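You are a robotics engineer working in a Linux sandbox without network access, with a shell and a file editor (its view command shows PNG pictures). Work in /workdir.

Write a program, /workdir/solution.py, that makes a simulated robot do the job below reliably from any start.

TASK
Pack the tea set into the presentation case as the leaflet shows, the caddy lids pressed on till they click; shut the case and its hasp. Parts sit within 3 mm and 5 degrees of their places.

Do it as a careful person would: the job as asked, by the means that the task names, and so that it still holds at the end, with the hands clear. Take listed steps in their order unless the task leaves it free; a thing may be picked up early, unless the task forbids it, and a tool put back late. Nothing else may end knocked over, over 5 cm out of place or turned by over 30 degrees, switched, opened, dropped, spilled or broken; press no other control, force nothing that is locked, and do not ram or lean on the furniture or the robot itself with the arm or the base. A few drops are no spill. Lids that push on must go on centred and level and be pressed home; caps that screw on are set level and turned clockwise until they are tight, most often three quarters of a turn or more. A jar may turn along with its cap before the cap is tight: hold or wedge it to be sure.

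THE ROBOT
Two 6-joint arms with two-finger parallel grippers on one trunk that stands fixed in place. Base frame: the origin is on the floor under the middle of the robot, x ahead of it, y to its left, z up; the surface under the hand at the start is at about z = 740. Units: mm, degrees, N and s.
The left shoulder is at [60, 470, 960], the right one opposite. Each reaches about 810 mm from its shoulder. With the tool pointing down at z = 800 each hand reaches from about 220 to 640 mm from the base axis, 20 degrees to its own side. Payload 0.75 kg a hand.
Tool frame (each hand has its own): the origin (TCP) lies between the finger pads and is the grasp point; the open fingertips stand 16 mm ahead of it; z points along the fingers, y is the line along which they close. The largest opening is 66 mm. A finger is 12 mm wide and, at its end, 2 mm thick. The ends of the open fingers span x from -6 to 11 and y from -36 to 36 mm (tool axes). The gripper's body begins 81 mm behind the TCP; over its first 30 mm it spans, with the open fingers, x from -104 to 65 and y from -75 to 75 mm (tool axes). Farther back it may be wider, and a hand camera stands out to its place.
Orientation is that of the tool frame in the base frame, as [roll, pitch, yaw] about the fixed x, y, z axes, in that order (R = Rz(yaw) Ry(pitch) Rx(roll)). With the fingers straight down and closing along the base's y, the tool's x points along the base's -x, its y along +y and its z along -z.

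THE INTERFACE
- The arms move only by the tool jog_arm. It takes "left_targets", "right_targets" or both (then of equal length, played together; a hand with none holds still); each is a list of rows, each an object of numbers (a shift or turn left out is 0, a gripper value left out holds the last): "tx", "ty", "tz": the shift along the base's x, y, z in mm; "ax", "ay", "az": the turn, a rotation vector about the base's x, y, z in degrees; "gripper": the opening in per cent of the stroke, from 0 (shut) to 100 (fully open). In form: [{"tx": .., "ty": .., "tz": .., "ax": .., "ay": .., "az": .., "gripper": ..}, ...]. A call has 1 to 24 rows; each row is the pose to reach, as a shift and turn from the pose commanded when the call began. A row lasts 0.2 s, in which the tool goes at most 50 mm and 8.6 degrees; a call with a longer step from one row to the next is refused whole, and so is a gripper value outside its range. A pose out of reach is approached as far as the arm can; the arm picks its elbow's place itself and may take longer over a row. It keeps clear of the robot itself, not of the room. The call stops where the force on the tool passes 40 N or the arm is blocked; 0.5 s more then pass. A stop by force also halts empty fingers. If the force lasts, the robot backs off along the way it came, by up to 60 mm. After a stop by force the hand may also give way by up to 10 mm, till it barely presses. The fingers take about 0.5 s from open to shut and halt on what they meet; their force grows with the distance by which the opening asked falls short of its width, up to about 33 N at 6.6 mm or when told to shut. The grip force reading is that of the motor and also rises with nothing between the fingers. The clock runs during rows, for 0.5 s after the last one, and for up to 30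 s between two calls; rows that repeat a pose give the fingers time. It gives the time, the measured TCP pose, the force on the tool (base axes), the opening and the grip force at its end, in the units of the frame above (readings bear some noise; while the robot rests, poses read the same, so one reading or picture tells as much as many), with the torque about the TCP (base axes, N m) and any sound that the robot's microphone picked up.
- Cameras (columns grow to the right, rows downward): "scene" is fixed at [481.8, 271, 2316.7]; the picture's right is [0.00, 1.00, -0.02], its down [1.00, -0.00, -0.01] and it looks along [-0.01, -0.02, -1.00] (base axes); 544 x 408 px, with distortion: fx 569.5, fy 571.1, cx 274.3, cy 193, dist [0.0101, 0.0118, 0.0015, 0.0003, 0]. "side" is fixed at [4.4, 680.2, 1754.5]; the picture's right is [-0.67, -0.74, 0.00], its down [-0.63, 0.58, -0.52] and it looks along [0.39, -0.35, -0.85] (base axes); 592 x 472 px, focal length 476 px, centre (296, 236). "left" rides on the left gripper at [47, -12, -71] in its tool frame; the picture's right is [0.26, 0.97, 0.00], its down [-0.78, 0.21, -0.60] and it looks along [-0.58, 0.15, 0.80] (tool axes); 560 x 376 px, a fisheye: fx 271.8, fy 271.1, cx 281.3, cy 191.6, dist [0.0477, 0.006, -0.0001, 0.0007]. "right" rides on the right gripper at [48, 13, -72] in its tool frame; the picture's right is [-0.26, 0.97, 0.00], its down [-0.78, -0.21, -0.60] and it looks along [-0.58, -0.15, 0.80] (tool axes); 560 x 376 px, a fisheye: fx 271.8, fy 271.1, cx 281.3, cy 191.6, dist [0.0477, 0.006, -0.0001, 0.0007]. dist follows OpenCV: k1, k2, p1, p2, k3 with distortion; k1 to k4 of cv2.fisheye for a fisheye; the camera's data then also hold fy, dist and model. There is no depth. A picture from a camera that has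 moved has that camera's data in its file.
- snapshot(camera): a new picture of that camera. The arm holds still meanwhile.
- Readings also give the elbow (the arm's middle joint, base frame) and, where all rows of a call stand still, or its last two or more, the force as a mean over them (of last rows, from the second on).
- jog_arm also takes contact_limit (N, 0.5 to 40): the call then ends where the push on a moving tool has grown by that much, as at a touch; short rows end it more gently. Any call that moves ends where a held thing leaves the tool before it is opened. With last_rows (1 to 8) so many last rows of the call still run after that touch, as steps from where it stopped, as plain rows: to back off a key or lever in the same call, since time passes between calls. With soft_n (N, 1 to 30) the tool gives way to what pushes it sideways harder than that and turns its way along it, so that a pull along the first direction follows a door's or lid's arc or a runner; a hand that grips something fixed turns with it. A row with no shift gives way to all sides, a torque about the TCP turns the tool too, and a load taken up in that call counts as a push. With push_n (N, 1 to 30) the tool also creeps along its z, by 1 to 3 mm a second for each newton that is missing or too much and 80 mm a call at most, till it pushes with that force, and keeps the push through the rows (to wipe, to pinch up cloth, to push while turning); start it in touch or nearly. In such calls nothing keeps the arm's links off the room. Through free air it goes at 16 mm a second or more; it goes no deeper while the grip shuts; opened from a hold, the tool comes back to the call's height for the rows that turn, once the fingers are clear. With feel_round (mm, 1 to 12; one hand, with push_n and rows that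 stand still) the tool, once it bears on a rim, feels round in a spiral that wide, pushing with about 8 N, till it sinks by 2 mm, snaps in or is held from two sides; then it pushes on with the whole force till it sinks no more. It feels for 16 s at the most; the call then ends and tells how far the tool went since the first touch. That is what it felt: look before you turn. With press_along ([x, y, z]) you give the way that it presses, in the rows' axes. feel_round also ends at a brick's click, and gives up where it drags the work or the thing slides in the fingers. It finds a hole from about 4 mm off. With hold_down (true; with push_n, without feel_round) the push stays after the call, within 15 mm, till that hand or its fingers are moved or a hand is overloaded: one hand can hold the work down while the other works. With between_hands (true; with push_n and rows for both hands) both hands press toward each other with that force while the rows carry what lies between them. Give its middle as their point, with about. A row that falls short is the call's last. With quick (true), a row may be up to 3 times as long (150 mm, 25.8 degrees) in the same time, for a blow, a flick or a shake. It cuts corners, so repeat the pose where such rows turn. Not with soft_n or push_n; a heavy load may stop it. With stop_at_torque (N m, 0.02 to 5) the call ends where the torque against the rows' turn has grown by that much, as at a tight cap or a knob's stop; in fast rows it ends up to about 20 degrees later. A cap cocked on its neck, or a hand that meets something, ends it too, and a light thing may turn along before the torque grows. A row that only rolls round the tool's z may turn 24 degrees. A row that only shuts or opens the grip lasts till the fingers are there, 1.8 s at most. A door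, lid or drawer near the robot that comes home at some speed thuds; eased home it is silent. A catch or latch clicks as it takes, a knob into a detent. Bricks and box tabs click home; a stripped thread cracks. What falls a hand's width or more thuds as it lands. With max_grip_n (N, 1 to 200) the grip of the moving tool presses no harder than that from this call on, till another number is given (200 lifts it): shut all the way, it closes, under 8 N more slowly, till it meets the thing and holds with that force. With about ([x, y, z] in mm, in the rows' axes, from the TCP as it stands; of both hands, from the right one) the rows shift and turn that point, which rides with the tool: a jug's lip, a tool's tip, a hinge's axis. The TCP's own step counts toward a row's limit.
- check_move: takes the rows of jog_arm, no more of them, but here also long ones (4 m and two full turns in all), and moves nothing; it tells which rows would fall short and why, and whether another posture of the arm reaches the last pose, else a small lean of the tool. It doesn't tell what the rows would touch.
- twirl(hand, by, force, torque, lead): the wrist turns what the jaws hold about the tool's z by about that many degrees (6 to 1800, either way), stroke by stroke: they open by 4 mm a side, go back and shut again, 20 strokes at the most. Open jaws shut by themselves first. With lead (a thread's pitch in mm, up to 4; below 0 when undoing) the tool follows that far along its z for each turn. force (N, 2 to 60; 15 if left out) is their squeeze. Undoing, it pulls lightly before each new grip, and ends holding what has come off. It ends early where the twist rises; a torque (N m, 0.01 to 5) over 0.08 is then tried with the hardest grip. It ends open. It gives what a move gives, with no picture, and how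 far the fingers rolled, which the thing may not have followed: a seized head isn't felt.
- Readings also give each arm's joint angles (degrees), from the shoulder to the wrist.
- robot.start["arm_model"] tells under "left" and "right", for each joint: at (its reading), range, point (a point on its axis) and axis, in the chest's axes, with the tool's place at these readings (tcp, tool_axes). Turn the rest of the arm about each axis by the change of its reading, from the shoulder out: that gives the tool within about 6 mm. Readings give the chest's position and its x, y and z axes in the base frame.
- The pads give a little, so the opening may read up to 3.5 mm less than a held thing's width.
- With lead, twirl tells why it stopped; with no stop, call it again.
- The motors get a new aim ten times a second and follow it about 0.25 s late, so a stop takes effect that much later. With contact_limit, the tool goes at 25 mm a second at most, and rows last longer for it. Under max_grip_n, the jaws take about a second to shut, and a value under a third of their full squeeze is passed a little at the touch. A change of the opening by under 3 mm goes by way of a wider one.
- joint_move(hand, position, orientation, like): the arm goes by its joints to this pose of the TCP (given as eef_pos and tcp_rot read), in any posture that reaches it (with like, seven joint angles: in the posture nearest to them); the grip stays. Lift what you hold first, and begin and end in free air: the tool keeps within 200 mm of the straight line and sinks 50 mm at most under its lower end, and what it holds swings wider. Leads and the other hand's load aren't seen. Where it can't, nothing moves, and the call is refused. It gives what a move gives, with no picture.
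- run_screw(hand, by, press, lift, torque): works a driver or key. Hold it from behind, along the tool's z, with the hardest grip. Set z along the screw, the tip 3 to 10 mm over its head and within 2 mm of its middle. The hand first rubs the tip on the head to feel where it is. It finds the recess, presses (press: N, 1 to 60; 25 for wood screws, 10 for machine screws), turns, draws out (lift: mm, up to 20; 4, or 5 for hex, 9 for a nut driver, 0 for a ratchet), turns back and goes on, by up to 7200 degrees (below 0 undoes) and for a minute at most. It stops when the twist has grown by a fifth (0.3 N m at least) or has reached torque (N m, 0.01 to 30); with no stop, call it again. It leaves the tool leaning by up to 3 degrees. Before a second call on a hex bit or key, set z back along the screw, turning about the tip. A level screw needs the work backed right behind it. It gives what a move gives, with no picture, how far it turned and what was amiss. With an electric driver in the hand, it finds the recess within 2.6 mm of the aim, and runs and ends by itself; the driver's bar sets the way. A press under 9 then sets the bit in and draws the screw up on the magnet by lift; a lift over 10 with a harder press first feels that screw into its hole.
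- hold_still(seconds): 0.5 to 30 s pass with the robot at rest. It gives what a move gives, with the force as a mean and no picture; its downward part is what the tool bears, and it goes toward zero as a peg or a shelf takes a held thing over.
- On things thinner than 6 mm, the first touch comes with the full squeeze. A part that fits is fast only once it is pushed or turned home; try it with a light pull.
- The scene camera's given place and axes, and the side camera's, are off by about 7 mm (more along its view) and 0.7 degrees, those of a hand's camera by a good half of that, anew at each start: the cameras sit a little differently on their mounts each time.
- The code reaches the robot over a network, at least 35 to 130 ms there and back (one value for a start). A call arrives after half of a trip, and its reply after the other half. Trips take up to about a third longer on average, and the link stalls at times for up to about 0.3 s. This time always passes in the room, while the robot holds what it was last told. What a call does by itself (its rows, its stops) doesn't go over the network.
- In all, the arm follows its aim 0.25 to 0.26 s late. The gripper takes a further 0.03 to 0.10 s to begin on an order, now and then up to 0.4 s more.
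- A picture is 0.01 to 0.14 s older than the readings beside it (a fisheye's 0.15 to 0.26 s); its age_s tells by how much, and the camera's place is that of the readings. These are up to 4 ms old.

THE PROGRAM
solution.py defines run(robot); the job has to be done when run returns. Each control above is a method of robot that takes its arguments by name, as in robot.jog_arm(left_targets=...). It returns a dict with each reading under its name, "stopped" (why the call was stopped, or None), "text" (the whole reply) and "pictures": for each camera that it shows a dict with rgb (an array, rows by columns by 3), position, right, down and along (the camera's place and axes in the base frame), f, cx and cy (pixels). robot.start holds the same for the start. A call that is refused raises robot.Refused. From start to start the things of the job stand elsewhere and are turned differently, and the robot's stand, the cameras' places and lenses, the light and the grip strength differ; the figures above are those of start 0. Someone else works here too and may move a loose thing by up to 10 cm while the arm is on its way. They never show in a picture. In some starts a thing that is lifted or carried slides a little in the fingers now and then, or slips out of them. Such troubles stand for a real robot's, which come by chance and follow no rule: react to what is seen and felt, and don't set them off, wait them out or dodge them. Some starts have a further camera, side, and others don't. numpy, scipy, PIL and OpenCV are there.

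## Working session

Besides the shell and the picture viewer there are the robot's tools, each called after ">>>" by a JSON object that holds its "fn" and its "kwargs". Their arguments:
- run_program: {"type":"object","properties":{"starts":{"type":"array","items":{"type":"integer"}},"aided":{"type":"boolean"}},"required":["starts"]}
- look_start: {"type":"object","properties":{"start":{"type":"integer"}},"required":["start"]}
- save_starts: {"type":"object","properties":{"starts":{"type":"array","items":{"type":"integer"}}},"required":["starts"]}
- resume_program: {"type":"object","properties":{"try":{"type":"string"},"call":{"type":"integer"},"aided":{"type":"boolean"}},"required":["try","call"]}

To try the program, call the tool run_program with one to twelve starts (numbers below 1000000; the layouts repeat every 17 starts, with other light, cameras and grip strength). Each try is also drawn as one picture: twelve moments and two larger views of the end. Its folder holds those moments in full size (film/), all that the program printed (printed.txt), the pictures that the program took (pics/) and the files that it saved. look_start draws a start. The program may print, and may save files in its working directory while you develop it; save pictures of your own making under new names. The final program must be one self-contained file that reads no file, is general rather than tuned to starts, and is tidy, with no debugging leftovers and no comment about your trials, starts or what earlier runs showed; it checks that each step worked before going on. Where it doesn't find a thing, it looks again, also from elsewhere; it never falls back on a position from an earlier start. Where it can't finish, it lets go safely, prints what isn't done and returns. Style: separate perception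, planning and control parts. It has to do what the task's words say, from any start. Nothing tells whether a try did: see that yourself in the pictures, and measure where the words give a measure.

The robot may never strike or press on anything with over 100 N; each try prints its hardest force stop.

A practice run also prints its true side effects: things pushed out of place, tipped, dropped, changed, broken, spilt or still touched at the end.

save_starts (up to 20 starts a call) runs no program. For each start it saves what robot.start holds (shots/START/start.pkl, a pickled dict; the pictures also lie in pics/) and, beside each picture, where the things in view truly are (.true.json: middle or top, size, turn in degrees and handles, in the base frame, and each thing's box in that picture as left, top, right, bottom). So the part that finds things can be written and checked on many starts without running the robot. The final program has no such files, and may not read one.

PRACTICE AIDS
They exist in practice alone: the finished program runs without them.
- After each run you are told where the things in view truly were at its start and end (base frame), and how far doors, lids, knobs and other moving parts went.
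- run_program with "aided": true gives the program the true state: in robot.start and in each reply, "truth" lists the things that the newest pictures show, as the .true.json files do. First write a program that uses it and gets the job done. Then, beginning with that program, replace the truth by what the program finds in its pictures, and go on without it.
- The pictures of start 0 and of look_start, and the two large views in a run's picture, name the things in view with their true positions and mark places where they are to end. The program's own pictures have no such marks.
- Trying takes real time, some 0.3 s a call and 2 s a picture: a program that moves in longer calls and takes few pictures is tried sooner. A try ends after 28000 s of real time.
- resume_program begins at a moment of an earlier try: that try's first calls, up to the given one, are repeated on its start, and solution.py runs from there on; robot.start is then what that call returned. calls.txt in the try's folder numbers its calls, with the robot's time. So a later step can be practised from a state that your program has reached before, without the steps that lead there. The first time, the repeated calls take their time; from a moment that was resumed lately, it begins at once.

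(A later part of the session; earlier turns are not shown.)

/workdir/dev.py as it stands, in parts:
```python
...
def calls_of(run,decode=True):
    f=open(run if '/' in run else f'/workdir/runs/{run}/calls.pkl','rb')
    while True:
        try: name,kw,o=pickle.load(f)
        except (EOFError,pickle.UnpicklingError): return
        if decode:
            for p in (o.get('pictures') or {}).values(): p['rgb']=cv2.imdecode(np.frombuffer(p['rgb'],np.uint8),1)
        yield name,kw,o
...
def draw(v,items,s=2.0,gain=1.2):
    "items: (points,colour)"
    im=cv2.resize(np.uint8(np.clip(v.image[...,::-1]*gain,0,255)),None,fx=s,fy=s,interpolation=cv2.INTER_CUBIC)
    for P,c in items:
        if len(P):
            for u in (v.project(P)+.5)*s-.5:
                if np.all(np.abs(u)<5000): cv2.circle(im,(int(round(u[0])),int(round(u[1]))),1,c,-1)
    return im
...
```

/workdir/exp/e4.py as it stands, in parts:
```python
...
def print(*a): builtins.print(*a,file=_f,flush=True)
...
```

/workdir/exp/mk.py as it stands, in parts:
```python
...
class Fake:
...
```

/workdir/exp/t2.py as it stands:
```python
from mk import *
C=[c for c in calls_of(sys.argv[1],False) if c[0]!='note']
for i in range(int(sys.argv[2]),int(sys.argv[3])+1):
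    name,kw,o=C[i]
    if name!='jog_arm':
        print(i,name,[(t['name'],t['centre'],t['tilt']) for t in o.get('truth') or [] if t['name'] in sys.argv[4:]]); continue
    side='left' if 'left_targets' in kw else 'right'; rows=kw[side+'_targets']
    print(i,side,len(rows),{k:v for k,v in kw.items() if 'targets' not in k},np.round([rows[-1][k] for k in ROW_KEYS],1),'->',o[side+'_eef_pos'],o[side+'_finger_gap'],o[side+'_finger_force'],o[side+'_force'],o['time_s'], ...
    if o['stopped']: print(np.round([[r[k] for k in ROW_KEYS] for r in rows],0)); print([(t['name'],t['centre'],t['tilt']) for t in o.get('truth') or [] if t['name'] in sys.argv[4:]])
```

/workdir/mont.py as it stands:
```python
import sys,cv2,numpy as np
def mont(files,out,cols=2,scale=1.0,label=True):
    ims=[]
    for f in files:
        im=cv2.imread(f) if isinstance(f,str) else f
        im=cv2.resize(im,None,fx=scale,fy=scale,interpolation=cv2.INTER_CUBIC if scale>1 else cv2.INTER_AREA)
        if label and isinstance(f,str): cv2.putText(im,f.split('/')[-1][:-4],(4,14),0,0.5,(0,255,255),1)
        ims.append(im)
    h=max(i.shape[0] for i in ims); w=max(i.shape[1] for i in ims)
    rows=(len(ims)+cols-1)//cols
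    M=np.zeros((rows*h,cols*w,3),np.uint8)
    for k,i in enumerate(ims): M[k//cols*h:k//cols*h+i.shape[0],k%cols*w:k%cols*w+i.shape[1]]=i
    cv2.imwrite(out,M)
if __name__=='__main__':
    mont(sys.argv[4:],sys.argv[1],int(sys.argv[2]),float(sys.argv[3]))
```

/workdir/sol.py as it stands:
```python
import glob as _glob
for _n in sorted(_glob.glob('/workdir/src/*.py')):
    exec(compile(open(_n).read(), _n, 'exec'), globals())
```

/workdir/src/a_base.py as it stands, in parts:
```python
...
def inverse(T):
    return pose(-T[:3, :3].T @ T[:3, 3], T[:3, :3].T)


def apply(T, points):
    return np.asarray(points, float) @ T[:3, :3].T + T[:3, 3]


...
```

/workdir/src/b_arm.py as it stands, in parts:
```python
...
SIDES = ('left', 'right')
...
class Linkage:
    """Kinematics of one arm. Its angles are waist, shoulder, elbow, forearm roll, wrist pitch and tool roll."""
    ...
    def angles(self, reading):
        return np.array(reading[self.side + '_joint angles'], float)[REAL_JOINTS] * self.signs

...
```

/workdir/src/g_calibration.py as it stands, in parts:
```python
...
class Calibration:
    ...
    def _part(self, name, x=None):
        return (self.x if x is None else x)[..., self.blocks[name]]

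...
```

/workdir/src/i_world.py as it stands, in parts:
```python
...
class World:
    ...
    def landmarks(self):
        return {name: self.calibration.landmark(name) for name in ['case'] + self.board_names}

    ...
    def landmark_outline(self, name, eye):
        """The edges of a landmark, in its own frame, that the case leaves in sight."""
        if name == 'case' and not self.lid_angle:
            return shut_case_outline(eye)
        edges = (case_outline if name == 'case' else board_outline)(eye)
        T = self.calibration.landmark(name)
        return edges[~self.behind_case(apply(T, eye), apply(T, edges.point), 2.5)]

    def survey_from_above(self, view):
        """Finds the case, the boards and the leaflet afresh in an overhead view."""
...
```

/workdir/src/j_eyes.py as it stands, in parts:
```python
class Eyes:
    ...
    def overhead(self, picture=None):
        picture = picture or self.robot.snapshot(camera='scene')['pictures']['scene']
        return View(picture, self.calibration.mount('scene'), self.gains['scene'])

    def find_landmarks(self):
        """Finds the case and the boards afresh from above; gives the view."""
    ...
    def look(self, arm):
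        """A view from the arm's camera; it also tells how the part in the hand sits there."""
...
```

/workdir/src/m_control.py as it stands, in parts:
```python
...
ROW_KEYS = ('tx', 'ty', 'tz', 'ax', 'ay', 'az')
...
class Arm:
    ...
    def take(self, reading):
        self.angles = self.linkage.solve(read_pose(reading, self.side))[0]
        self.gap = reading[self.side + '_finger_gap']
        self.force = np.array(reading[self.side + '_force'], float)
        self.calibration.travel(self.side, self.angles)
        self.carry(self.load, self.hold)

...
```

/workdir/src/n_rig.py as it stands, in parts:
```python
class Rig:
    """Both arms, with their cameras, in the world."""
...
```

```bash
cd /workdir && ./lg 023_start4 | grep -v "== check\|put risk\|reached\|hover" | cut -c1-150 | sed -n '18,175p'
```

```text
 leg saucer 1 left risk 0.47 lean 10 tilt 0 final
   grip [ 0.7 -1.1 -0.7] gap 54.9 width 55.95757575757576
   held #77 saucer merit 0.84 d [-0.4  0.3  1.1  0.2  1.1  0.2] tilt 1.1 {'c': '115/121', 'l': '17/19'} 
   held #79 saucer merit 0.87 d [-0.   0.   0.1  0.   0.  -0. ] tilt 0.1 {'c': '116/122', 'l': '15/18'} 
   above [ 0.5 -0.2 -0.1]
   lowered [-0.1  0.1  6.8] aim 5.9
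   lowered [-0.4  0.5  5.5] aim 4.9
!! trouble: the saucer cannot be set down as it is held
   case seen [(78048, 100.0)]
   held #89 saucer merit 0.84 d [-0.2 -0.4 -1.5 -3.3  2.3 -0.5] tilt 4.0 {'l': '16/17'} 
   above [ 0.4 -0.8  0.1]
   lowered [ 0.2 -0.4  0.3] aim 0.0
   left #94 saucer merit 0.87 d [-3.8  1.   0.2 -0.  -0.  -0. ] tilt 0.0 {'l': '23/24'} 
 leg saucer 1 right risk 0.63 lean 0 tilt 0 [330.   2. 740.]
   grip [ 0.4 -0.4 -1. ] gap 54.5 width 55.95757575757576
   held #104 saucer merit 0.87 d [-0.6 -1.2  0.6 -0.5  0.4  0. ] tilt 0.6 {'c': '59/61'} 
   above [-0.   0.8  0.9]
   lowered [-0.4 -0.  -0.3] aim 0.0
   left #109 saucer merit 0.77 d [ 0.5  0.4 -0.1 -0.   0.   3.9] tilt 0.0 {'c': '149/155', 'l': '13/14'} 
 leg saucer 1 left risk 0.27 lean 0 tilt 0 final
   grip [ 0.8 -1.4  0.2] gap 55.0 width 55.95757575757576
   held #119 saucer merit 0.84 d [-0.1 -0.1 -0.2  0.7  0.3 -0. ] tilt 0.7 {'c': '115/121', 'l': '13/18'} 
   held #121 saucer merit 0.87 d [-0.1  0.   0.2  0.7  0.3 -0. ] tilt 1.0 {'c': '111/119', 'l': '15/16'} 
   above [-0.2 -0.7  0.2]
   lowered [-0.1 -0.3  2.7] aim 3.1
   left #131 saucer merit 0.74 d [ 0.2 -0.8 -0.1  0.9  1.1  0. ] tilt 1.4 {'c': '157/162', 'l': '9/22'} 
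   judged [ 0.3 -0.9 -0.1] tilt 1.4 turned 0.0
 leg saucer 2 right risk 0.72 lean 0 tilt 0 [330.   2. 740.]
   grip [-0.2 -0.9 -1.5] gap 54.5 width 55.95757575757576
   held #140 saucer merit 0.86 d [-0.7 -1.4  0.5 -1.4  0.4  0. ] tilt 1.1 {'c': '46/48'} 
   above [-0.6 -0.8 -1. ]
   lowered [0.7 2.1 0.2] aim 0.0
   left #145 saucer merit 0.79 d [ 1.6  2.4 -0.  -0.   0.   3.4] tilt 0.0 {'c': '123/125', 'l': '17/20'} 
 leg saucer 2 left risk 0.36 lean 0 tilt 0 final
   grip [ 0.2  0.2 -1.5] gap 54.9 width 55.95757575757576
   call 153 jog_arm {'stopped': 'stopped in row 7 (left hand): the held thing left the tool; the commanded pose is now the measured one'}
!! trouble: the saucer has slipped out of the fingers
   case seen [(75032, 100.0)]
  stock [('saucer', np.float64(0.81), array([334.,   5., 747.]), 0)] unsure 0 spots 3 missing []
 leg saucer 2 left risk 0.37 lean 0 tilt 0 final
   grip [-0.6  1.3 -2. ] gap 54.8 width 55.95757575757576
   held #193 saucer merit 0.87 d [-0.1  0.2 -0.6  0.4  0.1 -0. ] tilt 0.3 {'c': '177/191', 'r': '5/6'} 
   held #195 saucer merit 0.88 d [-0.  0.  0. -0.  0. -0.] tilt 0.3 {'c': '153/166', 'r': '5/6'} 
   above [-0.3  0.   0.4]
   lowered [ 0.5 -1.   5.9] aim 4.3
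   lowered [1.1 0.1 3.5] aim 2.6
   left #203 saucer merit 0.74 d [ 1.1 -0.5 -0.6  0.4  1.  -0. ] tilt 1.1 {'c': '204/212', 'r': '10/11'} 
   judged [ 1.2 -0.5 -0.6] tilt 1.1 turned 0.0
 leg saucer 3 right risk 0.45 lean 10 tilt 0 final
   grip [ 1.2 -0.3 -1. ] gap 54.2 width 55.95757575757576
   held #212 saucer merit 0.81 d [-0.4 -0.3  0.7 -0.5  0.1  0.1] tilt 0.4 {'c': '159/171', 'l': '17/18'} 
   held #214 saucer merit 0.84 d [-0.1 -0.2 -0.1  0.3  0.1 -0.1] tilt 0.3 {'c': '151/165', 'l': '16/17'} 
   above [0.9 0.9 1.8]
   lowered [0.3 0.9 6.5] aim 5.4
   lowered [0.2 0.8 6.2] aim 4.2
   held #224 saucer merit 0.84 d [ 0.5  0.4  0.1  3.5 -3.2  0. ] tilt 4.6 {'c': '151/166', 'l': '17/18'} 
   above [-0.3 -0.1 -0.8]
   lowered [0.1 0.6 4.3] aim 5.3
   left #230 saucer merit 0.74 d [ 1.1  0.2  0.2 -1.2  1.  -0. ] tilt 1.6 {'c': '197/210', 'l': '20/21'} 
   judged [1.2 0.3 0.2] tilt 1.6 turned 0.0
 leg saucer 4 left risk 0.63 lean 0 tilt 0 [330.   0. 740.]
   grip [0.4 1.4 0. ] gap 54.8 width 55.95757575757576
   held #241 saucer merit 0.88 d [-0.2  0.3  0.1  0.5 -0.2 -0. ] tilt 0.7 {'c': '68/71'} 
   above [-0.5  0.7 -1. ]
   lowered [-0.2  0.4  0.8] aim 0.0
   left #246 saucer merit 0.76 d [-0.5  0.5 -0.2  0.   0.   6.8] tilt 0.0 {'c': '147/150', 'r': '26/28'} 
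 leg saucer 4 right risk 0.27 lean 0 tilt 0 final
   grip [-1.3 -0.2 -1.9] gap 54.9 width 55.95757575757576
   held #255 saucer merit 0.83 d [-1.1 -0.6  0.2 -1.   1.5 -0. ] tilt 2.0 {'c': '113/120', 'r': '13/14'} 
   held #257 saucer merit 0.85 d [ 0.1 -0.1 -0.1 -0.2 -0.2  0. ] tilt 0.3 {'c': '111/119', 'r': '10/13'} 
   above [-0.4  0.2  0.8]
   lowered [-0.1  0.3  4.4] aim 4.9
   left #266 saucer merit 0.76 d [ 1.6  0.6 -0.9 -2.3  0.2 -0. ] tilt 2.3 {'c': '153/161', 'r': '8/21'} 
   judged [ 1.6  0.9 -0.9] tilt 2.3 turned 0.0
 leg cup 1 left risk 0.71 lean 34 tilt 65 final
   grip [ 0.8 -0.9  0.7] gap 47.3 width 49.6
   held #276 cup merit 0.73 d [-0.  -0.2  0.   0.5 -0.8  0.1] tilt 0.5 {'c': '80/85', 'l': '23/29'} 
   held #278 cup merit 0.72 d [-0.1  0.   0.   0.   0.2 -0.1] tilt 0.2 {'c': '85/92', 'l': '21/23'} 
   above [-0.2 -0.4  0.2]
   lowered [-0.1 -0.1  1.6] aim 3.0
   lowered [ 0.1 -0.4  0.2] aim 0.0
   left #285 cup merit 0.82 d [-0.3 -1.7 -0.2 -0.7  0.4  0.1] tilt 0.8 {'c': '129/135', 'l': '30/34'} 
   judged [-0.  -1.9 -0.2] tilt 0.8 turned 0.0
 leg cup 4 right risk 0.24 lean 0 tilt 0 final
   grip [-1.9  0.1 -5.9] gap 46.5 width 49.6
   held #298 cup merit 0.65 d [ 1.  -0.1  1.4  0.3 -1.4  0.1] tilt 1.3 {'c': '129/137', 'r': '20/31'} 
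   held #300 cup merit 0.66 d [-0.3 -0.   0.6  0.1  0.3  0. ] tilt 0.3 {'c': '124/133', 'r': '18/28'} 
   above [-0.1  0.3 -0.1]
   lowered [0.1 0.2 2. ] aim 3.0
   lowered [0.6 0.  0.6] aim 0.0
   left #306 cup merit 0.84 d [-0.7 -1.3 -0.  -0.2  0.7  0. ] tilt 0.7 {'c': '173/183', 'r': '37/39'} 
   judged [ 0.3 -0.8 -0. ] tilt 0.7 turned 0.0
 leg scoop right risk 0.38 lean 5 tilt 5 final
   grip [ 1.3 -0.3  0.1] gap 24.2 width 25.6
   held #316 scoop merit 0.69 d [ 0.1  0.1  1.  -1.6 -0.   0.7] tilt 1.5 {'c': '61/67', 'l': '6/7'} 
   held #318 scoop merit 0.76 d [-0.2 -0.2  0.4 -0.4  0.6 -0.2] tilt 0.8 {'c': '49/53'} 
   above [ 0.4 -0.1 -0.4]
   lowered [ 0.1 -0.1  4. ] aim 4.3
   lowered [0.4 0.3 3.9] aim 4.6
   held #323 scoop merit 0.75 d [ 0.5 -0.1  0.1 -0.9  0.9 -0.1] tilt 1.3 {'c': '53/56'} 
   above [0.6 0.3 0.4]
   lowered [0.5 0.5 5.7] aim 4.8
   lowered [0.9 0.5 5. ] aim 3.8
   held #329 scoop merit 0.72 d [-0.1 -0.1 -0.  -0.4  0.8 -0.2] tilt 0.9 {'c': '50/54'} 
   above [ 0.4 -0.2 -0.2]
   lowered [-0.2 -0.7  4.1] aim 5.0
   lowered [ 0.5 -0.8  4.5] aim 5.8
   held #337 scoop merit 0.73 d [-0.2 -0.9  0.2  0.1  0.7 -0. ] tilt 0.6 {'c': '52/56'} 
   above [0.7 0.9 1.9]
   lowered [0.5 1.2 7.5] aim 5.4
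   lowered [0.8 1.4 6.5] aim 3.2
!! trouble: the scoop does not go into its place
   case seen [(65440, 100.0)]
   held #351 scoop merit 0.69 d [ 1.3  0.  -1.9  1.  -2.9 -0.1] tilt 2.9 {'r': '6/7'} 
   above [ 0.4 -0.1  0.1]
   lowered [2.6 0.4 2.7] aim 0.0
   lowered [3.8 0.1 0.2] aim -2.7
   left #357 scoop merit 0.76 d [-7.6  0.4 -0.7  0.  -0.   0. ] tilt 0.0 {'r': '7/8'} 
 leg scoop right risk 0.41 lean 10 tilt 0 final
 leg scoop right risk 0.40 lean 10 tilt 0 final
   grip [1.9 0.2 0.1] gap 23.3 width 25.6
   held #367 scoop merit 0.73 d [ 0.9 -0.8  2.1 -0.4 -0.5 -0.2] tilt 0.4 {'c': '61/67', 'l': '5/7'} 
   held #369 scoop merit 0.73 d [ 0.1 -0.5 -0.1  0.1 -0.4 -0. ] tilt 0.7 {'c': '48/54'} 
   above [-0.2 -0.   0.2]
   lowered [2.3 2.9 3.9] aim 4.7
   lowered [0.3 0.5 4.4] aim 5.5
   held #374 scoop merit 0.78 d [ 0.  -1.  -0.2  1.1 -0.4 -0.1] tilt 1.0 {'c': '48/54'} 
   above [ 0.4  0.4 -0. ]
   lowered [ 0.3 -0.4  3. ] aim 4.6
   lowered [ 0.1 -0.6  3.4] aim 6.2
   held #382 scoop merit 0.70 d [ 0.  -0.9 -0.4  2.3 -0.4 -0.1] tilt 2.0 {'c': '43/49'} 
   above [-0.  -0.3  0.6]
   lowered [-0.1  0.1  3.5] aim 4.3
   lowered [-0.  -0.7  4.9] aim 5.2
   held #390 scoop merit 0.75 d [ 0.1 -0.5 -0.3  1.5 -0.4 -0. ] tilt 1.5 {'c': '52/56', 'l': '5/6'} 
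   above [ 0.4  0.2 -3.3]
   lowered [0.4 0.5 5.1] aim 4.2
   lowered [0.4 0.3 3.2] aim 3.2
!! trouble: the scoop does not go into its place
   case seen [(65640, 100.0)]
   held #404 scoop merit 0.74 d [ 0.3  0.1  0.1 -0.1 -2.2 -0.1] tilt 1.6 {'r': '5/6'} 
   above [ 0.4 -0.5 -0.7]
   lowered [ 0.9 -0.   0.3] aim 0.0
   left #409 scoop merit 0.81 d [ 5.2  0.9 -1.1  0.  -0.  -0. ] tilt 0.0 {'r': '7/8'} 
 leg scoop right risk 0.40 lean 10 tilt 0 final
   grip [0.9 0.1 0.1] gap 23.0 width 25.6
   held #417 scoop merit 0.64 d [ 0.9 -1.2  2.1 -0.7 -0.5 -0.5] tilt 0.7 {'c': '60/66', 'l': '5/7'} 
   held #419 scoop merit 0.80 d [-0.  -0.8  0.3  0.2 -0.1 -0. ] tilt 0.3 {'c': '49/53'} 
   above [ 0.2 -0.  -0.5]
   lowered [0.7 1.3 6.4] aim 5.1
   lowered [0.6 1.1 6.1] aim 3.7
   held #428 scoop merit 0.83 d [ 0.1 -0.8 -0.1  0.4 -0.4  0.1] tilt 0.8 {'c': '43/47'} 
   above [0.2 0.1 0.3]
   lowered [-0.2 -0.6  4.2] aim 5.0
   lowered [0.9 0.5 6.6] aim 5.8
   held #437 scoop merit 0.70 d [ 0.   0.  -0.   0.4 -0.1  0. ] tilt 0.4 {'c': '49/53'} 
   above [-0.5  0.3  0.2]
   lowered [-0.7 -0.4  3.9] aim 5.0
```

```bash
cd /workdir && ./lg 023_start14 | grep -v "== check\|put risk\|held #\|above\|lowered" | cut -c1-190 | head -70
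```

```text
   case seen [(87584, 100.0)]
   case seen [(87600, 100.0)]
  stock [('saucer', np.float64(0.58), array([302., -53., 747.]), 0), ('saucer', np.float64(0.56), array([ 477., -465.,  747.]), 0), ('saucer', np.float64(0.59), array([ 321., -305.,  755.]),
  stock [('saucer', np.float64(0.6), array([ 482., -475.,  754.]), 12), ('cup', np.float64(0.54), array([ 680., -233.,  757.]), 0), ('saucer', np.float64(0.51), array([ 325., -318.,  755.]),
 leg saucer 1 left risk 0.29 lean 0 tilt 0 final
   hover #60 saucer merit 0.42 d [10.3  0.3 -0.1 -0.  -0.  -3.4] tilt 0.0 {'c': '42/95', 'r': '26/36'} 
!! trouble: the saucer is not where it was
   case seen [(86944, 100.0)]
  stock [('cup', np.float64(0.69), array([ 656., -327.,  762.]), 64), ('cup', np.float64(0.46), array([ 427., -329.,  765.]), 0), ('saucer', np.float64(0.86), array([ 528., -325.,  755.]), 0
  stock [('cup', np.float64(0.61), array([ 654., -328.,  765.]), 67)] unsure 0 spots 1 missing ['cup']
  stock [] unsure 0 spots 0 missing ['cup']
 leg saucer 1 right risk 0.70 lean 0 tilt 0 [288.  24. 740.]
   hover #116 saucer merit 0.14 d [ -4.8 -10.2  -0.   -0.    0.    0. ] tilt 0.0 {'c': '247/263', 'r': '28/29'} 
!! trouble: the saucer is not where it was
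   case seen [(86480, 100.0)]
  stock [('saucer', np.float64(0.87), array([302., -56., 747.]), 0), ('cup', np.float64(0.62), array([ 427., -339.,  765.]), 0)] unsure 1 spots 2 missing ['cup']
  stock [('cup', np.float64(0.72), array([ 690., -258.,  757.]), 0)] unsure 0 spots 1 missing []
 leg saucer 1 left risk 0.30 lean 0 tilt 0 final
   hover #160 saucer merit 0.79 d [-0.6  1.5 -0.   0.   0.  -2.9] tilt 0.0 {'c': '106/110', 'r': '34/36'} 
   reached [ 1.8 -1.1  2.3]
   grip [ 0.7  1.7 -1. ] gap 54.9 width 55.95757575757576
   left #179 saucer merit 0.82 d [ 1.8 -2.6  5.4 -4.6 -4.  -0.1] tilt 6.1 {'c': '160/168', 'l': '19/32'} 
   judged [ 1.3 -2.1  5.4] tilt 6.1 turned 0.0
 leg saucer 1 left risk 0.24 lean 6 tilt 6 final
   hover #181 saucer merit 0.80 d [ 0.5 -0.4 -0.6 -1.5 -1.8  0.3] tilt 8.5 {'c': '184/196', 'l': '26/32'} 
   reached [0.5 0.7 1.4]
   grip [ 0.8 -0.2  1.6] gap 55.0 width 55.95757575757576
   left #198 saucer merit 0.77 d [-1.9  0.7  3.  -1.7 -0.3 -0. ] tilt 1.7 {'c': '182/189', 'l': '20/32'} 
   judged [-1.9  0.9  3. ] tilt 1.7 turned 0.0
 leg saucer 1 left risk 0.23 lean 2 tilt 2 final
   hover #200 saucer merit 0.75 d [ 0.8 -0.4 -2.   2.6  3.  -3.1] tilt 2.9 {'c': '187/197', 'l': '28/32'} 
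   reached [0.  0.2 2. ]
   grip [1.4 1.6 1.9] gap 55.0 width 55.95757575757576
   left #219 saucer merit 0.76 d [ 0.5 -1.1 -0.3  1.8  1.7  0. ] tilt 2.4 {'c': '176/184', 'l': '28/32'} 
   judged [ 0.7 -1.4 -0.3] tilt 2.4 turned 0.0
 leg saucer 2 right risk 0.58 lean 10 tilt 0 final
   hover #222 saucer merit 0.85 d [-0.8 -0.1  0.2 -0.   0.  -0. ] tilt 0.0 {'c': '3/20', 'r': '36/37'} 
   reached [0.7 0.2 0.3]
   grip [0.9 1.1 0.8] gap 53.1 width 55.95757575757576
   call 237 jog_arm {'stopped': 'stopped in row 5 (right hand): the force on the tool passed its limit at 40 N (the readings are from after the stop); the commanded pose is now the measured 
   left #238 saucer merit 0.73 d [-0.5 -0.6 -0.7 -0.2  0.1  0. ] tilt 0.3 {'c': '119/128', 'l': '7/8'} 
   judged [-0.5 -0.6 -0.7] tilt 0.3 turned 0.0
 leg saucer 3 right risk 0.23 lean 0 tilt 0 final
   hover #240 saucer merit 0.80 d [ 1.1  0.7  0.5 -0.   0.   0.4] tilt 0.0 {'c': '109/125', 'r': '72/74'} 
   reached [ 0.4 -1.3 -0.3]
   grip [ 0.  -1.5 -0.6] gap 54.3 width 55.95757575757576
   left #258 saucer merit 0.78 d [-1.4 -1.3  2.9 -1.  -2.2 -0. ] tilt 2.4 {'c': '179/188', 'r': '12/13'} 
   judged [-1.6 -1.2  2.9] tilt 2.4 turned 0.0
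 leg saucer 4 right risk 0.26 lean 12 tilt 12 final
   hover #260 saucer merit 0.21 d [ 2.5 -7.5  0.2  1.8  0.2  0. ] tilt 14.1 {'r': '24/26'} 
!! trouble: the saucer is not where it was
   case seen [(78200, 100.0)]
  stock [('saucer', np.float64(0.78), array([ 481., -493.,  752.]), 11)] unsure 0 spots 1 missing []
 leg saucer 4 right risk 0.25 lean 11 tilt 11 final
   hover #294 saucer merit 0.80 d [-1.3  0.3  1.1  0.9  0.8  0.8] tilt 12.1 {'r': '18/19'} 
   reached [ 0.7 -1.7  0.1]
   grip [-0.3 -1.4  0. ] gap 53.4 width 55.95757575757576
   left #315 saucer merit 0.77 d [ 0.9  0.5 -0.6 -2.   0.7 -0. ] tilt 2.1 {'c': '163/174', 'l': '5/6', 'r': '34/35'} 
   judged [ 1.   0.7 -0.7] tilt 2.1 turned 0.0
 leg cup 1 right risk 1.05 lean 20 tilt 67 [ 454.  -322.   751.8]
   hover #317 cup merit 0.62 d [  2.4 -13.2  -2.4   0.5  -3.5  -0.9] tilt 63.1 {'r': '31/32'} 
 leg cup 1 right risk 0.59 lean 7 tilt 63 [ 478.  -442.   751.8]
   hover #320 cup merit 0.71 d [ 1.6  0.1 -1.5 -0.2  1.9  0.4] tilt 65.0 {'c': '8/18', 'r': '47/52'} 
   reached [ 7.7  2.1 26.4]
!! trouble: the cup cannot be reached as it was seen
   case seen [(75776, 100.0)]
  stock [('cup', np.float64(0.7), array([ 657., -340.,  760.]), 63)] unsure 0 spots 1 missing []
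 leg cup 1 right risk 0.61 lean 7 tilt 63 [ 478.  -442.   751.8]
   hover #359 cup merit 0.71 d [-0.3 -0.9  1.1 -0.2  1.6  0.8] tilt 65.0 {'c': '15/23', 'r': '55/59'} 
   reached [ 7.1  2.4 25. ]
```

```bash
cd /workdir && ./lg 023_start14 | grep -B9 -A1 "call 237" | cut -c1-190; ./py exp/t2.py 023_start14 232 238 | cut -c1-230; ./py exp/t2.py 023_start14 320 325 "flowered cup"| cut -c1-330; cat exp/replay.py | head -40
```

```text
 leg saucer 2 right risk 0.58 lean 10 tilt 0 final
   hover #222 saucer merit 0.85 d [-0.8 -0.1  0.2 -0.   0.  -0. ] tilt 0.0 {'c': '3/20', 'r': '36/37'} 
   reached [0.7 0.2 0.3]
   grip [0.9 1.1 0.8] gap 53.1 width 55.95757575757576
   put risk 0.19
   held #229 saucer merit 0.81 d [-0.3 -0.2  1.4 -0.8  1.1 -0.1] tilt 1.1 {'c': '137/145', 'l': '16/17'} 
   held #231 saucer merit 0.82 d [-0.1 -0.1  0.2 -0.3  0.   0. ] tilt 0.6 {'c': '125/133', 'l': '12/13'} 
   above [-0.1  0.  -1.3]
   lowered [-1.6 -1.4  2. ] aim 4.5
   call 237 jog_arm {'stopped': 'stopped in row 5 (right hand): the force on the tool passed its limit at 40 N (the readings are from after the stop); the commanded pose is now the measured 
   left #238 saucer merit 0.73 d [-0.5 -0.6 -0.7 -0.2  0.1  0. ] tilt 0.3 {'c': '119/128', 'l': '7/8'} 
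232 right 3 {} [-0.1  1.1 -4.4  0.5  0.  -0.3] -> [467.1, -2.2, 807.2] 53.1 18.1 [14.6, 15.5, -3.0] 445.0  
233 right 3 {} [ -2.3  -3.5 -19.3  -1.3   1.1   0.2] -> [466.2, -2.7, 804.0] 53.1 18.3 [3.5, 4.0, 2.2] 446.2  
234 right 3 {} [ 1.3  1.6  3.   0.2 -0.3 -0.3] -> [467.6, -2.8, 804.2] 53.1 18.7 [0.4, 0.7, 0.9] 447.5  
235 right 4 {} [ -2.2  -1.5 -10.3  -0.5   0.3   0.4] -> [466.2, -4.2, 796.5] 53.1 17.6 [2.7, 4.2, 1.7] 448.9  
236 right 1 {} [0. 0. 0. 0. 0. 0.] -> [466.3, -4.1, 795.7] 54.0 0.0 [4.9, 6.9, 5.0] 454.5  
237 right 7 {} [ -7.9 -11.1  74.8   1.3  -0.9  -0.2] -> [455.3, -15.5, 796.2] 54.1 0.0 [-11.0, -12.2, 0.8] 456.0 stopped in row 5 (right hand): the force on the tool passed its limit at 40 N (the readings are from after the stop);
[[ -0.  -0.  25.   1.  -1.  -0.]
 [ -2.  -3.  35.   1.  -1.  -0.]
 [ -3.  -5.  48.   1.  -1.  -0.]
 [ -6.  -8.  61.   1.  -1.  -0.]
 [ -8. -11.  75.   1.  -1.  -0.]
 [ -8. -11.  75.   1.  -1.  -0.]
 [ -8. -11.  75.   1.  -1.  -0.]]
[]
238 snapshot []
320 snapshot [('flowered cup', [343.0, -515.0, 759.0], 64), ('flowered cup', [651.0, -343.0, 759.0], 64), ('flowered cup', [683.0, -260.0, 757.0], 0), ('flowered cup', [417.0, -346.0, 765.0], 0)]
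321 right 3 {} [  6.3   2.5 -25.8   0.2   1.8   0.1] -> [663.8, -343.7, 817.2] 63.0 0.1 [-0.3, 0.3, 2.6] 628.2  
322 right 3 {} [ 2.  -1.  14.1 -0.1 -1.2 -0.1] -> [659.9, -344.4, 809.5] 63.0 0.0 [20.4, 3.6, -3.5] 629.4  
323 right 3 {} [-0.6 -0.7  1.8 -0.   0.1 -0. ] -> [658.4, -345.0, 812.4] 63.0 0.2 [0.4, 0.7, -3.0] 630.6  
324 right 6 {} [ 10.7   1.  -25.2   0.3  -1.7  -0.2] -> [670.9, -343.6, 801.0] 63.0 0.1 [-10.7, -1.6, -0.7] 632.5  
325 right 1 {} [0. 0. 0. 0. 0. 0.] -> [669.8, -343.7, 797.1] 66.0 0.0 [4.8, 1.7, -0.5] 633.8  
"replays a recorded run through solution.py in a scratch folder (valid as long as the same kinds of calls are made)"
import runpy
from dev import *
os.makedirs('/tmp/rp',exist_ok=True); os.chdir('/tmp/rp')
try: runpy.run_path('/workdir/solution.py')['run'](Replay(sys.argv[1]))
except (StopIteration,RuntimeError) as e: print('replay ended',repr(e))
```

```bash
cd /workdir && cat > /tmp/a.py <<'EOF'
from mk import *
np.set_printoptions(precision=1,suppress=True,linewidth=200)
C=[c for c in calls_of('023_start14',False) if c[0]!='note']
L=Linkage(C[0][2],'right'); print(L.limits.T)
for i in (319,321,322,323,324,325): o=C[i][2]; print(i,L.angles(o),o['right_eef_pos'],o['right_tcp_rot'])
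print(np.round([[r[k] for k in ROW_KEYS] for r in C[324][1]['right_targets']],1))
EOF
./py /tmp/a.py; cat exp/nv.py; ./py exp/nv.py 023_start14 60 116 320 full
```

```text
[[-175. -104.    2. -175. -105. -175.]
 [ 175.   70.  178.  175.  126.  175.]]
319 [  11.    59.3   35.3    2.1   80.  -174.9] [653.6, -347.4, 838.7] [-177.4, -5.1, 5.5]
321 [  11.    69.    20.2    2.5   86.4 -175. ] [663.8, -343.7, 817.2] [-177.1, -4.2, 5.8]
322 [  11.    68.4   22.7    2.5   85.4 -175. ] [659.9, -344.4, 809.5] [-177.2, -3.2, 5.8]
323 [  11.    67.6   23.9    2.5   85.3 -175. ] [658.4, -345.0, 812.4] [-177.2, -3.0, 5.8]
324 [  11.    71.2   19.     2.3   83.9 -174.8] [670.9, -343.6, 801.0] [-177.2, -5.6, 5.5]
325 [  11.    70.5   21.     2.3   82.7 -174.8] [669.8, -343.7, 797.1] [-177.2, -5.5, 5.5]
[[ -0.2  -0.  -24.4   0.    0.9  -0.1]
 [  1.2  -0.1 -33.8  -0.    0.9  -0.1]
 [  4.9   0.3 -33.5   0.1  -0.1  -0.2]
 [ 10.7   1.  -25.2   0.3  -1.7  -0.2]
 [ 10.7   1.  -25.2   0.3  -1.7  -0.2]
 [ 10.7   1.  -25.2   0.3  -1.7  -0.2]]
"views of a run's notes: nv.py run n1 n2 ... [full] [half=..]"
from mk import *
from mont import mont
S={s.name:s for s in TEA_SET}
def notes(run):
    pic=None; out=[]; start=None
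    for name,kw,o in calls_of(run,False):
        if name=='start': start=o
        if name=='snapshot': pic=(kw['camera'],o['pictures'][kw['camera']]); tr=o.get('truth')
        if name=='note' and kw['kind']=='view': out.append(dict(kw,pic=pic[1],side=pic[0],truth=tr))
    G={}
    for side in SIDES:
        p=start['pictures'].get(side) if start.get('pictures') else None
        G[side]=white_balance(dict(p,rgb=cv2.imdecode(np.frombuffer(p['rgb'],np.uint8),1))) if p and start['time_s']==0 else np.ones(3)
    for n in out: n['gains']=n.get('gains',G[n['side']])
    return out
def view_of(n):
    p=dict(n['pic'],rgb=cv2.imdecode(np.frombuffer(n['pic']['rgb'],np.uint8),1)); v=View(p,n['cam'],n['gains']); v.hidden=np.unpackbits(n['hidden']).reshape(376,560); return v
def agree(shape,T,v,half=45,n=300,label='',reach=3):
    p=apply(T,shape.middle); e=shape.outline(apply(inverse(T),v.eye)).placed(T); m=v.match(e,reach,v.hidden); P=e.point[m.visible]; miss=m.misses(v,P)
    im=crop(v,p,half,n,(),None); _,pr=gaze(None or vars(sys.modules['sol']),v,p,half,n)
    for u,f,d in zip(pr(P),m.found,miss): cv2.circle(im,(int(u[0]*4),int(u[1]*4)),5,(0,0,255) if not f else (0,255,0) if abs(d)<.9 else (255,100,0) if d>0 else (0,220,255),-1,cv2.LINE_AA,2)
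    cv2.putText(im,label,(2,12),0,.45,(255,255,255)); return im
if __name__=='__main__':
    N={n['n']:n for n in notes(sys.argv[1])}; ims=[]; full='full' in sys.argv
    for a in sys.argv[2:]:
        if not a.isdigit(): continue
        n=N[int(a)]; v=view_of(n); sh=S[n['shape']]; lab='%s %s %.2f'%(a,n['what'],n['merit'])
        if full:
            im=draw(v,[(apply(n['T'],sh.outline(apply(inverse(n['T']),v.eye)).point),(0,0,255))],1.0); cv2.putText(im,lab,(2,12),0,.45,(255,255,255)); ims.append(im)
        else: ims.append(agree(sh,n['T'],v,max(45,sh.span+8),label=lab))
    mont(ims,'v/a.png',3 if full else 5,1)
```

View /workdir/v/a.png

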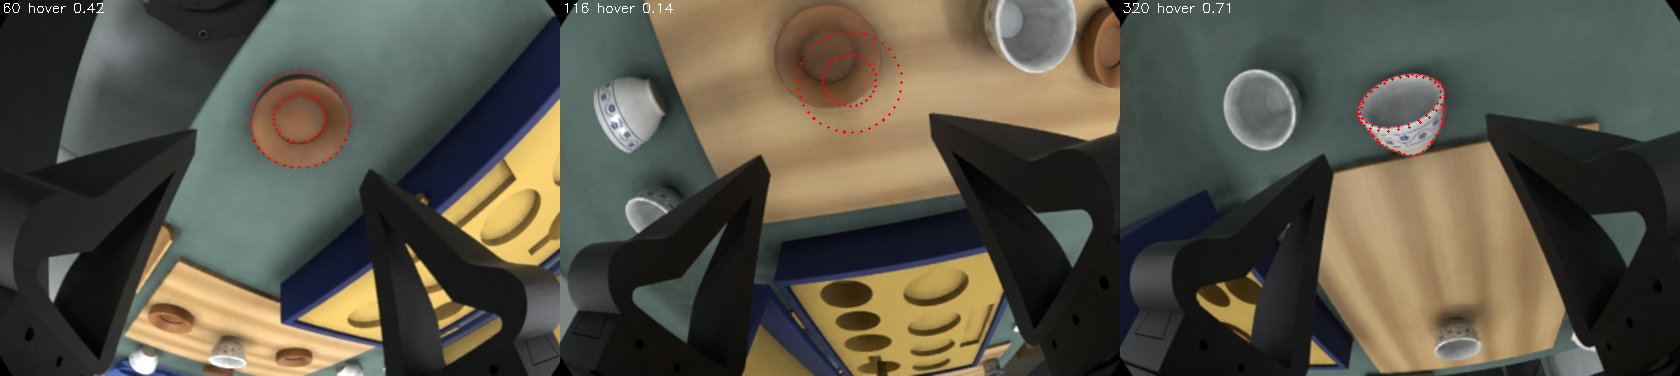

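```bash
cd /workdir && sed -n '40,70p' exp/mk.py; cat > exp/sr.py <<'EOF'
"replay the looks of a run's first calls and print the calibration: sr.py RUN upto"
from mk import *
import sol; sol.say=lambda *a:None
np.set_printoptions(precision=1,suppress=True,linewidth=200)
def replay(run,upto,show=True):
    it=(c for c in calls_of(run) if c[0]!='note'); robot=Fake(next(it)[2]); rig=Rig(robot); views=[]; c=rig.calibration
    rig.world.survey_from_above(rig.eyes.overhead(robot.start['pictures']['scene']))
    if show: print('seat',[c._part((s,'mount')) for s in SIDES])
    for i,(n,k,o) in enumerate(it,1):
        if i>upto: break
        robot.o=o
        if n=='jog_arm': rig.arms['right_targets' in k].take(o)
        elif k['camera']=='scene': top=rig.eyes.find_landmarks()
        else:
            v=rig.eyes.look(rig.arms[k['camera']=='right']); v.n=i; views.append(v); s=v.side
            if show: print(i,s,{k[0]:'%d/%d'%tuple(x) for k,x in v.support.items()},v.astray,'j',c._part((s,'joints')),'st',c._part((s,'stand')),'case',c._part('case'))
    return rig,views
if __name__=='__main__':
    rig,views=replay(sys.argv[1],int(sys.argv[2])); ims=[]
    for v in views:
        if str(v.n) in sys.argv[3:]:
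            W=rig.world; ims.append(draw(v,[(apply(T,W.landmark_outline(n,apply(inverse(T),v.eye)).point),(0,0,255)) for n,T in W.landmarks().items()],1.0))
    if ims:
        from mont import mont; mont(ims,'v/a.png',3,1)
EOF
./py exp/sr.py 023_start14 45; ./py exp/sr.py 021_start14 34
```

```text
def survey_of(run,upto):
    it=(c for c in calls_of(run) if c[0]!='note'); robot=Fake(next(it)[2]); rig=Rig(robot); views=[]
    rig.world.survey_from_above(rig.eyes.overhead(robot.start['pictures']['scene']))
    for i,(n,k,o) in enumerate(it):
        if i>=upto: break
        robot.o=o
        if n=='jog_arm': rig.arms['right_targets' in k].take(o)
        elif k['camera']=='scene': top=rig.eyes.find_landmarks()
        else: views.append(rig.eyes.look(rig.arms[k['camera']=='right']))
    for v in views: rig.eyes.relocate(v)
    return rig,views,top
seat [array([-0.1, -3.5, -2.2, -0.1,  0.1,  0.5]), array([-3.2,  2.8, -4.2,  0. , -0.1,  0.2])]
5 left {'l': '70/84'} [] j [ 1.4 -0.4 -0.1  0.7  0.9 -1.1] st [-0.   0.1  0.3 -0.  -0.   0. ] case [492.8 -25.3 -87.1]
7 left {'c': '133/135', 'l': '81/84'} [] j [ 0.7  0.2 -0.4  0.4  0.5 -1.5] st [-0.1  0.1  0.4  0.  -0.   0. ] case [495.8 -29.6 -87.1]
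9 left {'c': '128/142', 'l': '91/102', 'r': '5/15'} [] j [ 0.6  0.2 -0.5  0.4  0.5 -1.7] st [-0.1  0.1  0.6  0.  -0.   0. ] case [496.6 -30.1 -87.1]
11 left {'l': '57/66'} [] j [ 0.6  0.3 -0.5  0.4  0.4 -1.7] st [-0.1  0.1  0.7  0.  -0.   0. ] case [496.6 -30.2 -87.1]
13 left {'c': '252/259', 'l': '51/57'} [] j [ 0.5  0.2 -0.2  0.4  0.3 -1.8] st [-0.1  0.1  1.6  0.  -0.   0. ] case [495.8 -29.9 -87. ]
15 left {'c': '12/13', 'l': '27/32'} [] j [ 0.5  0.2 -0.1  0.4  0.2 -1.8] st [-0.1  0.1  1.8  0.  -0.   0. ] case [495.8 -29.8 -87. ]
18 right {'r': '21/58'} [] j [ 0.2  0.5 -0.1  1.2 -1.3  1.5] st [ 0.   0.  -0.3 -0.   0.   0. ] case [494.7 -30.7 -87.1]
20 right {'c': '32/46', 'r': '29/92'} ['right board'] j [ 0.2  0.5 -0.1  1.2 -1.3  1.5] st [ 0.   0.  -0.3 -0.   0.   0. ] case [494.7 -30.7 -87.1]
22 right {'r': '26/57'} [] j [ 0.9 -0.5  0.5  0.7 -1.8  2.3] st [-0.   0.1 -0.2  0.  -0.   0. ] case [495.6 -30.3 -87. ]
24 right {'r': '34/78'} [] j [ 0.7 -0.7  0.7  0.6 -1.7  2.3] st [ 0.1  0.2 -0.1  0.   0.   0. ] case [494.3 -31.5 -87.2]
26 right {'c': '22/35', 'r': '15/33'} [] j [ 0.8 -0.6  0.7  0.6 -1.7  2.3] st [ 0.   0.2 -0.2  0.   0.   0. ] case [494.7 -32.3 -87.6]
28 right {} [] j [ 0.8 -0.6  0.7  0.6 -1.7  2.3] st [ 0.   0.2 -0.2  0.   0.   0. ] case [494.7 -32.3 -87.6]
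30 right {'c': '10/26', 'r': '32/78'} [] j [ 1.3 -0.7 -0.1 -0.1 -1.3  3. ] st [ 0.   0.4  0.4  0.  -0.   0. ] case [492.8 -32.2 -88.1]
32 right {'c': '325/348', 'l': '1/7', 'r': '66/73'} [] j [ 3.2  0.1 -1.  -1.7 -0.9  4.9] st [-0.1  0.9 -1.1 -0.1 -0.2  0. ] case [482.6 -15.6 -85.7]
34 right {'c': '87/91', 'r': '87/94'} [] j [ 2.9 -0.2 -0.4 -2.3 -0.8  4.8] st [-0.   1.3 -0.9 -0.1 -0.3  0. ] case [479.5 -18.1 -85.2]
36 right {'c': '222/227', 'l': '3/21', 'r': '15/30'} [] j [ 3.1  0.1 -0.7 -2.4 -0.8  4.9] st [-0.   1.3 -0.5 -0.1 -0.3  0. ] case [478.9 -15.7 -85.1]
39 right {'r': '31/45'} [] j [ 3.1  0.5 -1.  -2.5 -0.7  4.8] st [-0.1  1.5 -0.4 -0.1 -0.3  0. ] case [479.6 -14.  -85. ]
41 right {'r': '26/33'} [] j [ 3.1  0.7 -1.1 -2.5 -0.7  4.7] st [-0.1  1.5 -0.3 -0.1 -0.3  0. ] case [479.9 -13.4 -84.9]
43 right {'r': '59/65'} [] j [ 3.1  0.7 -1.  -2.6 -0.7  4.8] st [-0.1  1.6 -0.  -0.1 -0.2  0. ] case [479.7 -13.3 -84.9]
seat [array([-0.1, -3.5, -2.2, -0.1,  0.1,  0.5]), array([-3.2,  2.8, -4.2,  0. , -0.1,  0.2])]
5 left {'c': '15/16', 'l': '74/87'} [] j [ 1.4 -0.3 -0.1  0.7  1.  -0.9] st [-0.   0.1  0.3 -0.  -0.   0. ] case [492.2 -25.5 -87.1]
7 left {'c': '37/38', 'l': '89/101'} [] j [ 0.9  0.2 -0.4  0.5  0.5 -1.3] st [-0.1  0.1  0.3 -0.  -0.   0. ] case [495.8 -29.  -87.1]
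9 left {'c': '143/146', 'l': '65/71', 'r': '3/10'} [] j [ 0.6  0.3 -0.5  0.5  0.5 -1.6] st [-0.1  0.1  0.1  0.  -0.   0. ] case [496.3 -29.5 -87.1]
11 left {'l': '57/66'} [] j [ 0.6  0.3 -0.5  0.5  0.4 -1.6] st [-0.1  0.1  0.1  0.  -0.   0. ] case [496.3 -29.6 -87.1]
13 left {'c': '110/115', 'l': '33/34', 'r': '21/22'} [] j [ 0.6  0.3 -0.4  0.5  0.4 -1.7] st [-0.1  0.1  0.2 -0.  -0.   0. ] case [496.4 -29.4 -87.1]
15 left {'c': '12/13', 'l': '27/32'} [] j [ 0.6  0.2 -0.3  0.5  0.3 -1.8] st [-0.1  0.1  0.7 -0.  -0.   0. ] case [496.2 -29.3 -87.1]
17 left {'c': '256/267', 'l': '15/33', 'r': '60/81'} [] j [ 0.6  0.1 -0.3  0.4  0.3 -1.8] st [-0.   0.2  0.1  0.  -0.   0. ] case [496.5 -29.4 -87. ]
20 right {'r': '21/22'} [] j [-1.2 -0.2 -0.8 -1.5 -1.3  1.5] st [ 0. -0. -0. -0. -0. -0.] case [496.6 -29.3 -87. ]
22 right {'c': '26/29', 'r': '101/108'} [] j [ 1.4  1.  -1.1 -3.4 -1.2  5.1] st [ 0.   0.1 -0.1 -0.   0.   0. ] case [495.6 -30.3 -87.1]
24 right {'r': '49/55'} [] j [ 1.5  1.  -1.1 -3.4 -1.2  5.3] st [ 0.   0.1 -0.1 -0.   0.   0. ] case [495.5 -30.4 -87.1]
26 right {'r': '70/75'} [] j [ 1.5  0.8 -0.9 -3.5 -1.1  5.5] st [ 0.1  0.1 -0.5 -0.   0.   0. ] case [494.5 -31.1 -87.2]
28 right {'c': '32/35', 'r': '33/34'} [] j [ 1.6  0.8 -0.9 -3.6 -1.   5.6] st [ 0.   0.  -0.4 -0.   0.   0. ] case [494.4 -31.1 -87.2]
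30 right {} [] j [ 1.6  0.8 -0.9 -3.6 -1.   5.6] st [ 0.   0.  -0.4 -0.   0.   0. ] case [494.4 -31.1 -87.2]
32 right {'c': '13/15', 'r': '40/41'} [] j [ 1.5  0.6 -0.6 -3.5 -1.2  5.5] st [ 0.1 -0.  -0.4 -0.   0.   0. ] case [493.8 -31.6 -87.2]
34 right {'c': '5/6', 'r': '29/30'} [] j [ 1.5  0.6 -0.6 -3.5 -1.2  5.5] st [ 0.1 -0.  -0.1 -0.   0.   0. ] case [493.9 -31.5 -87.2]
```

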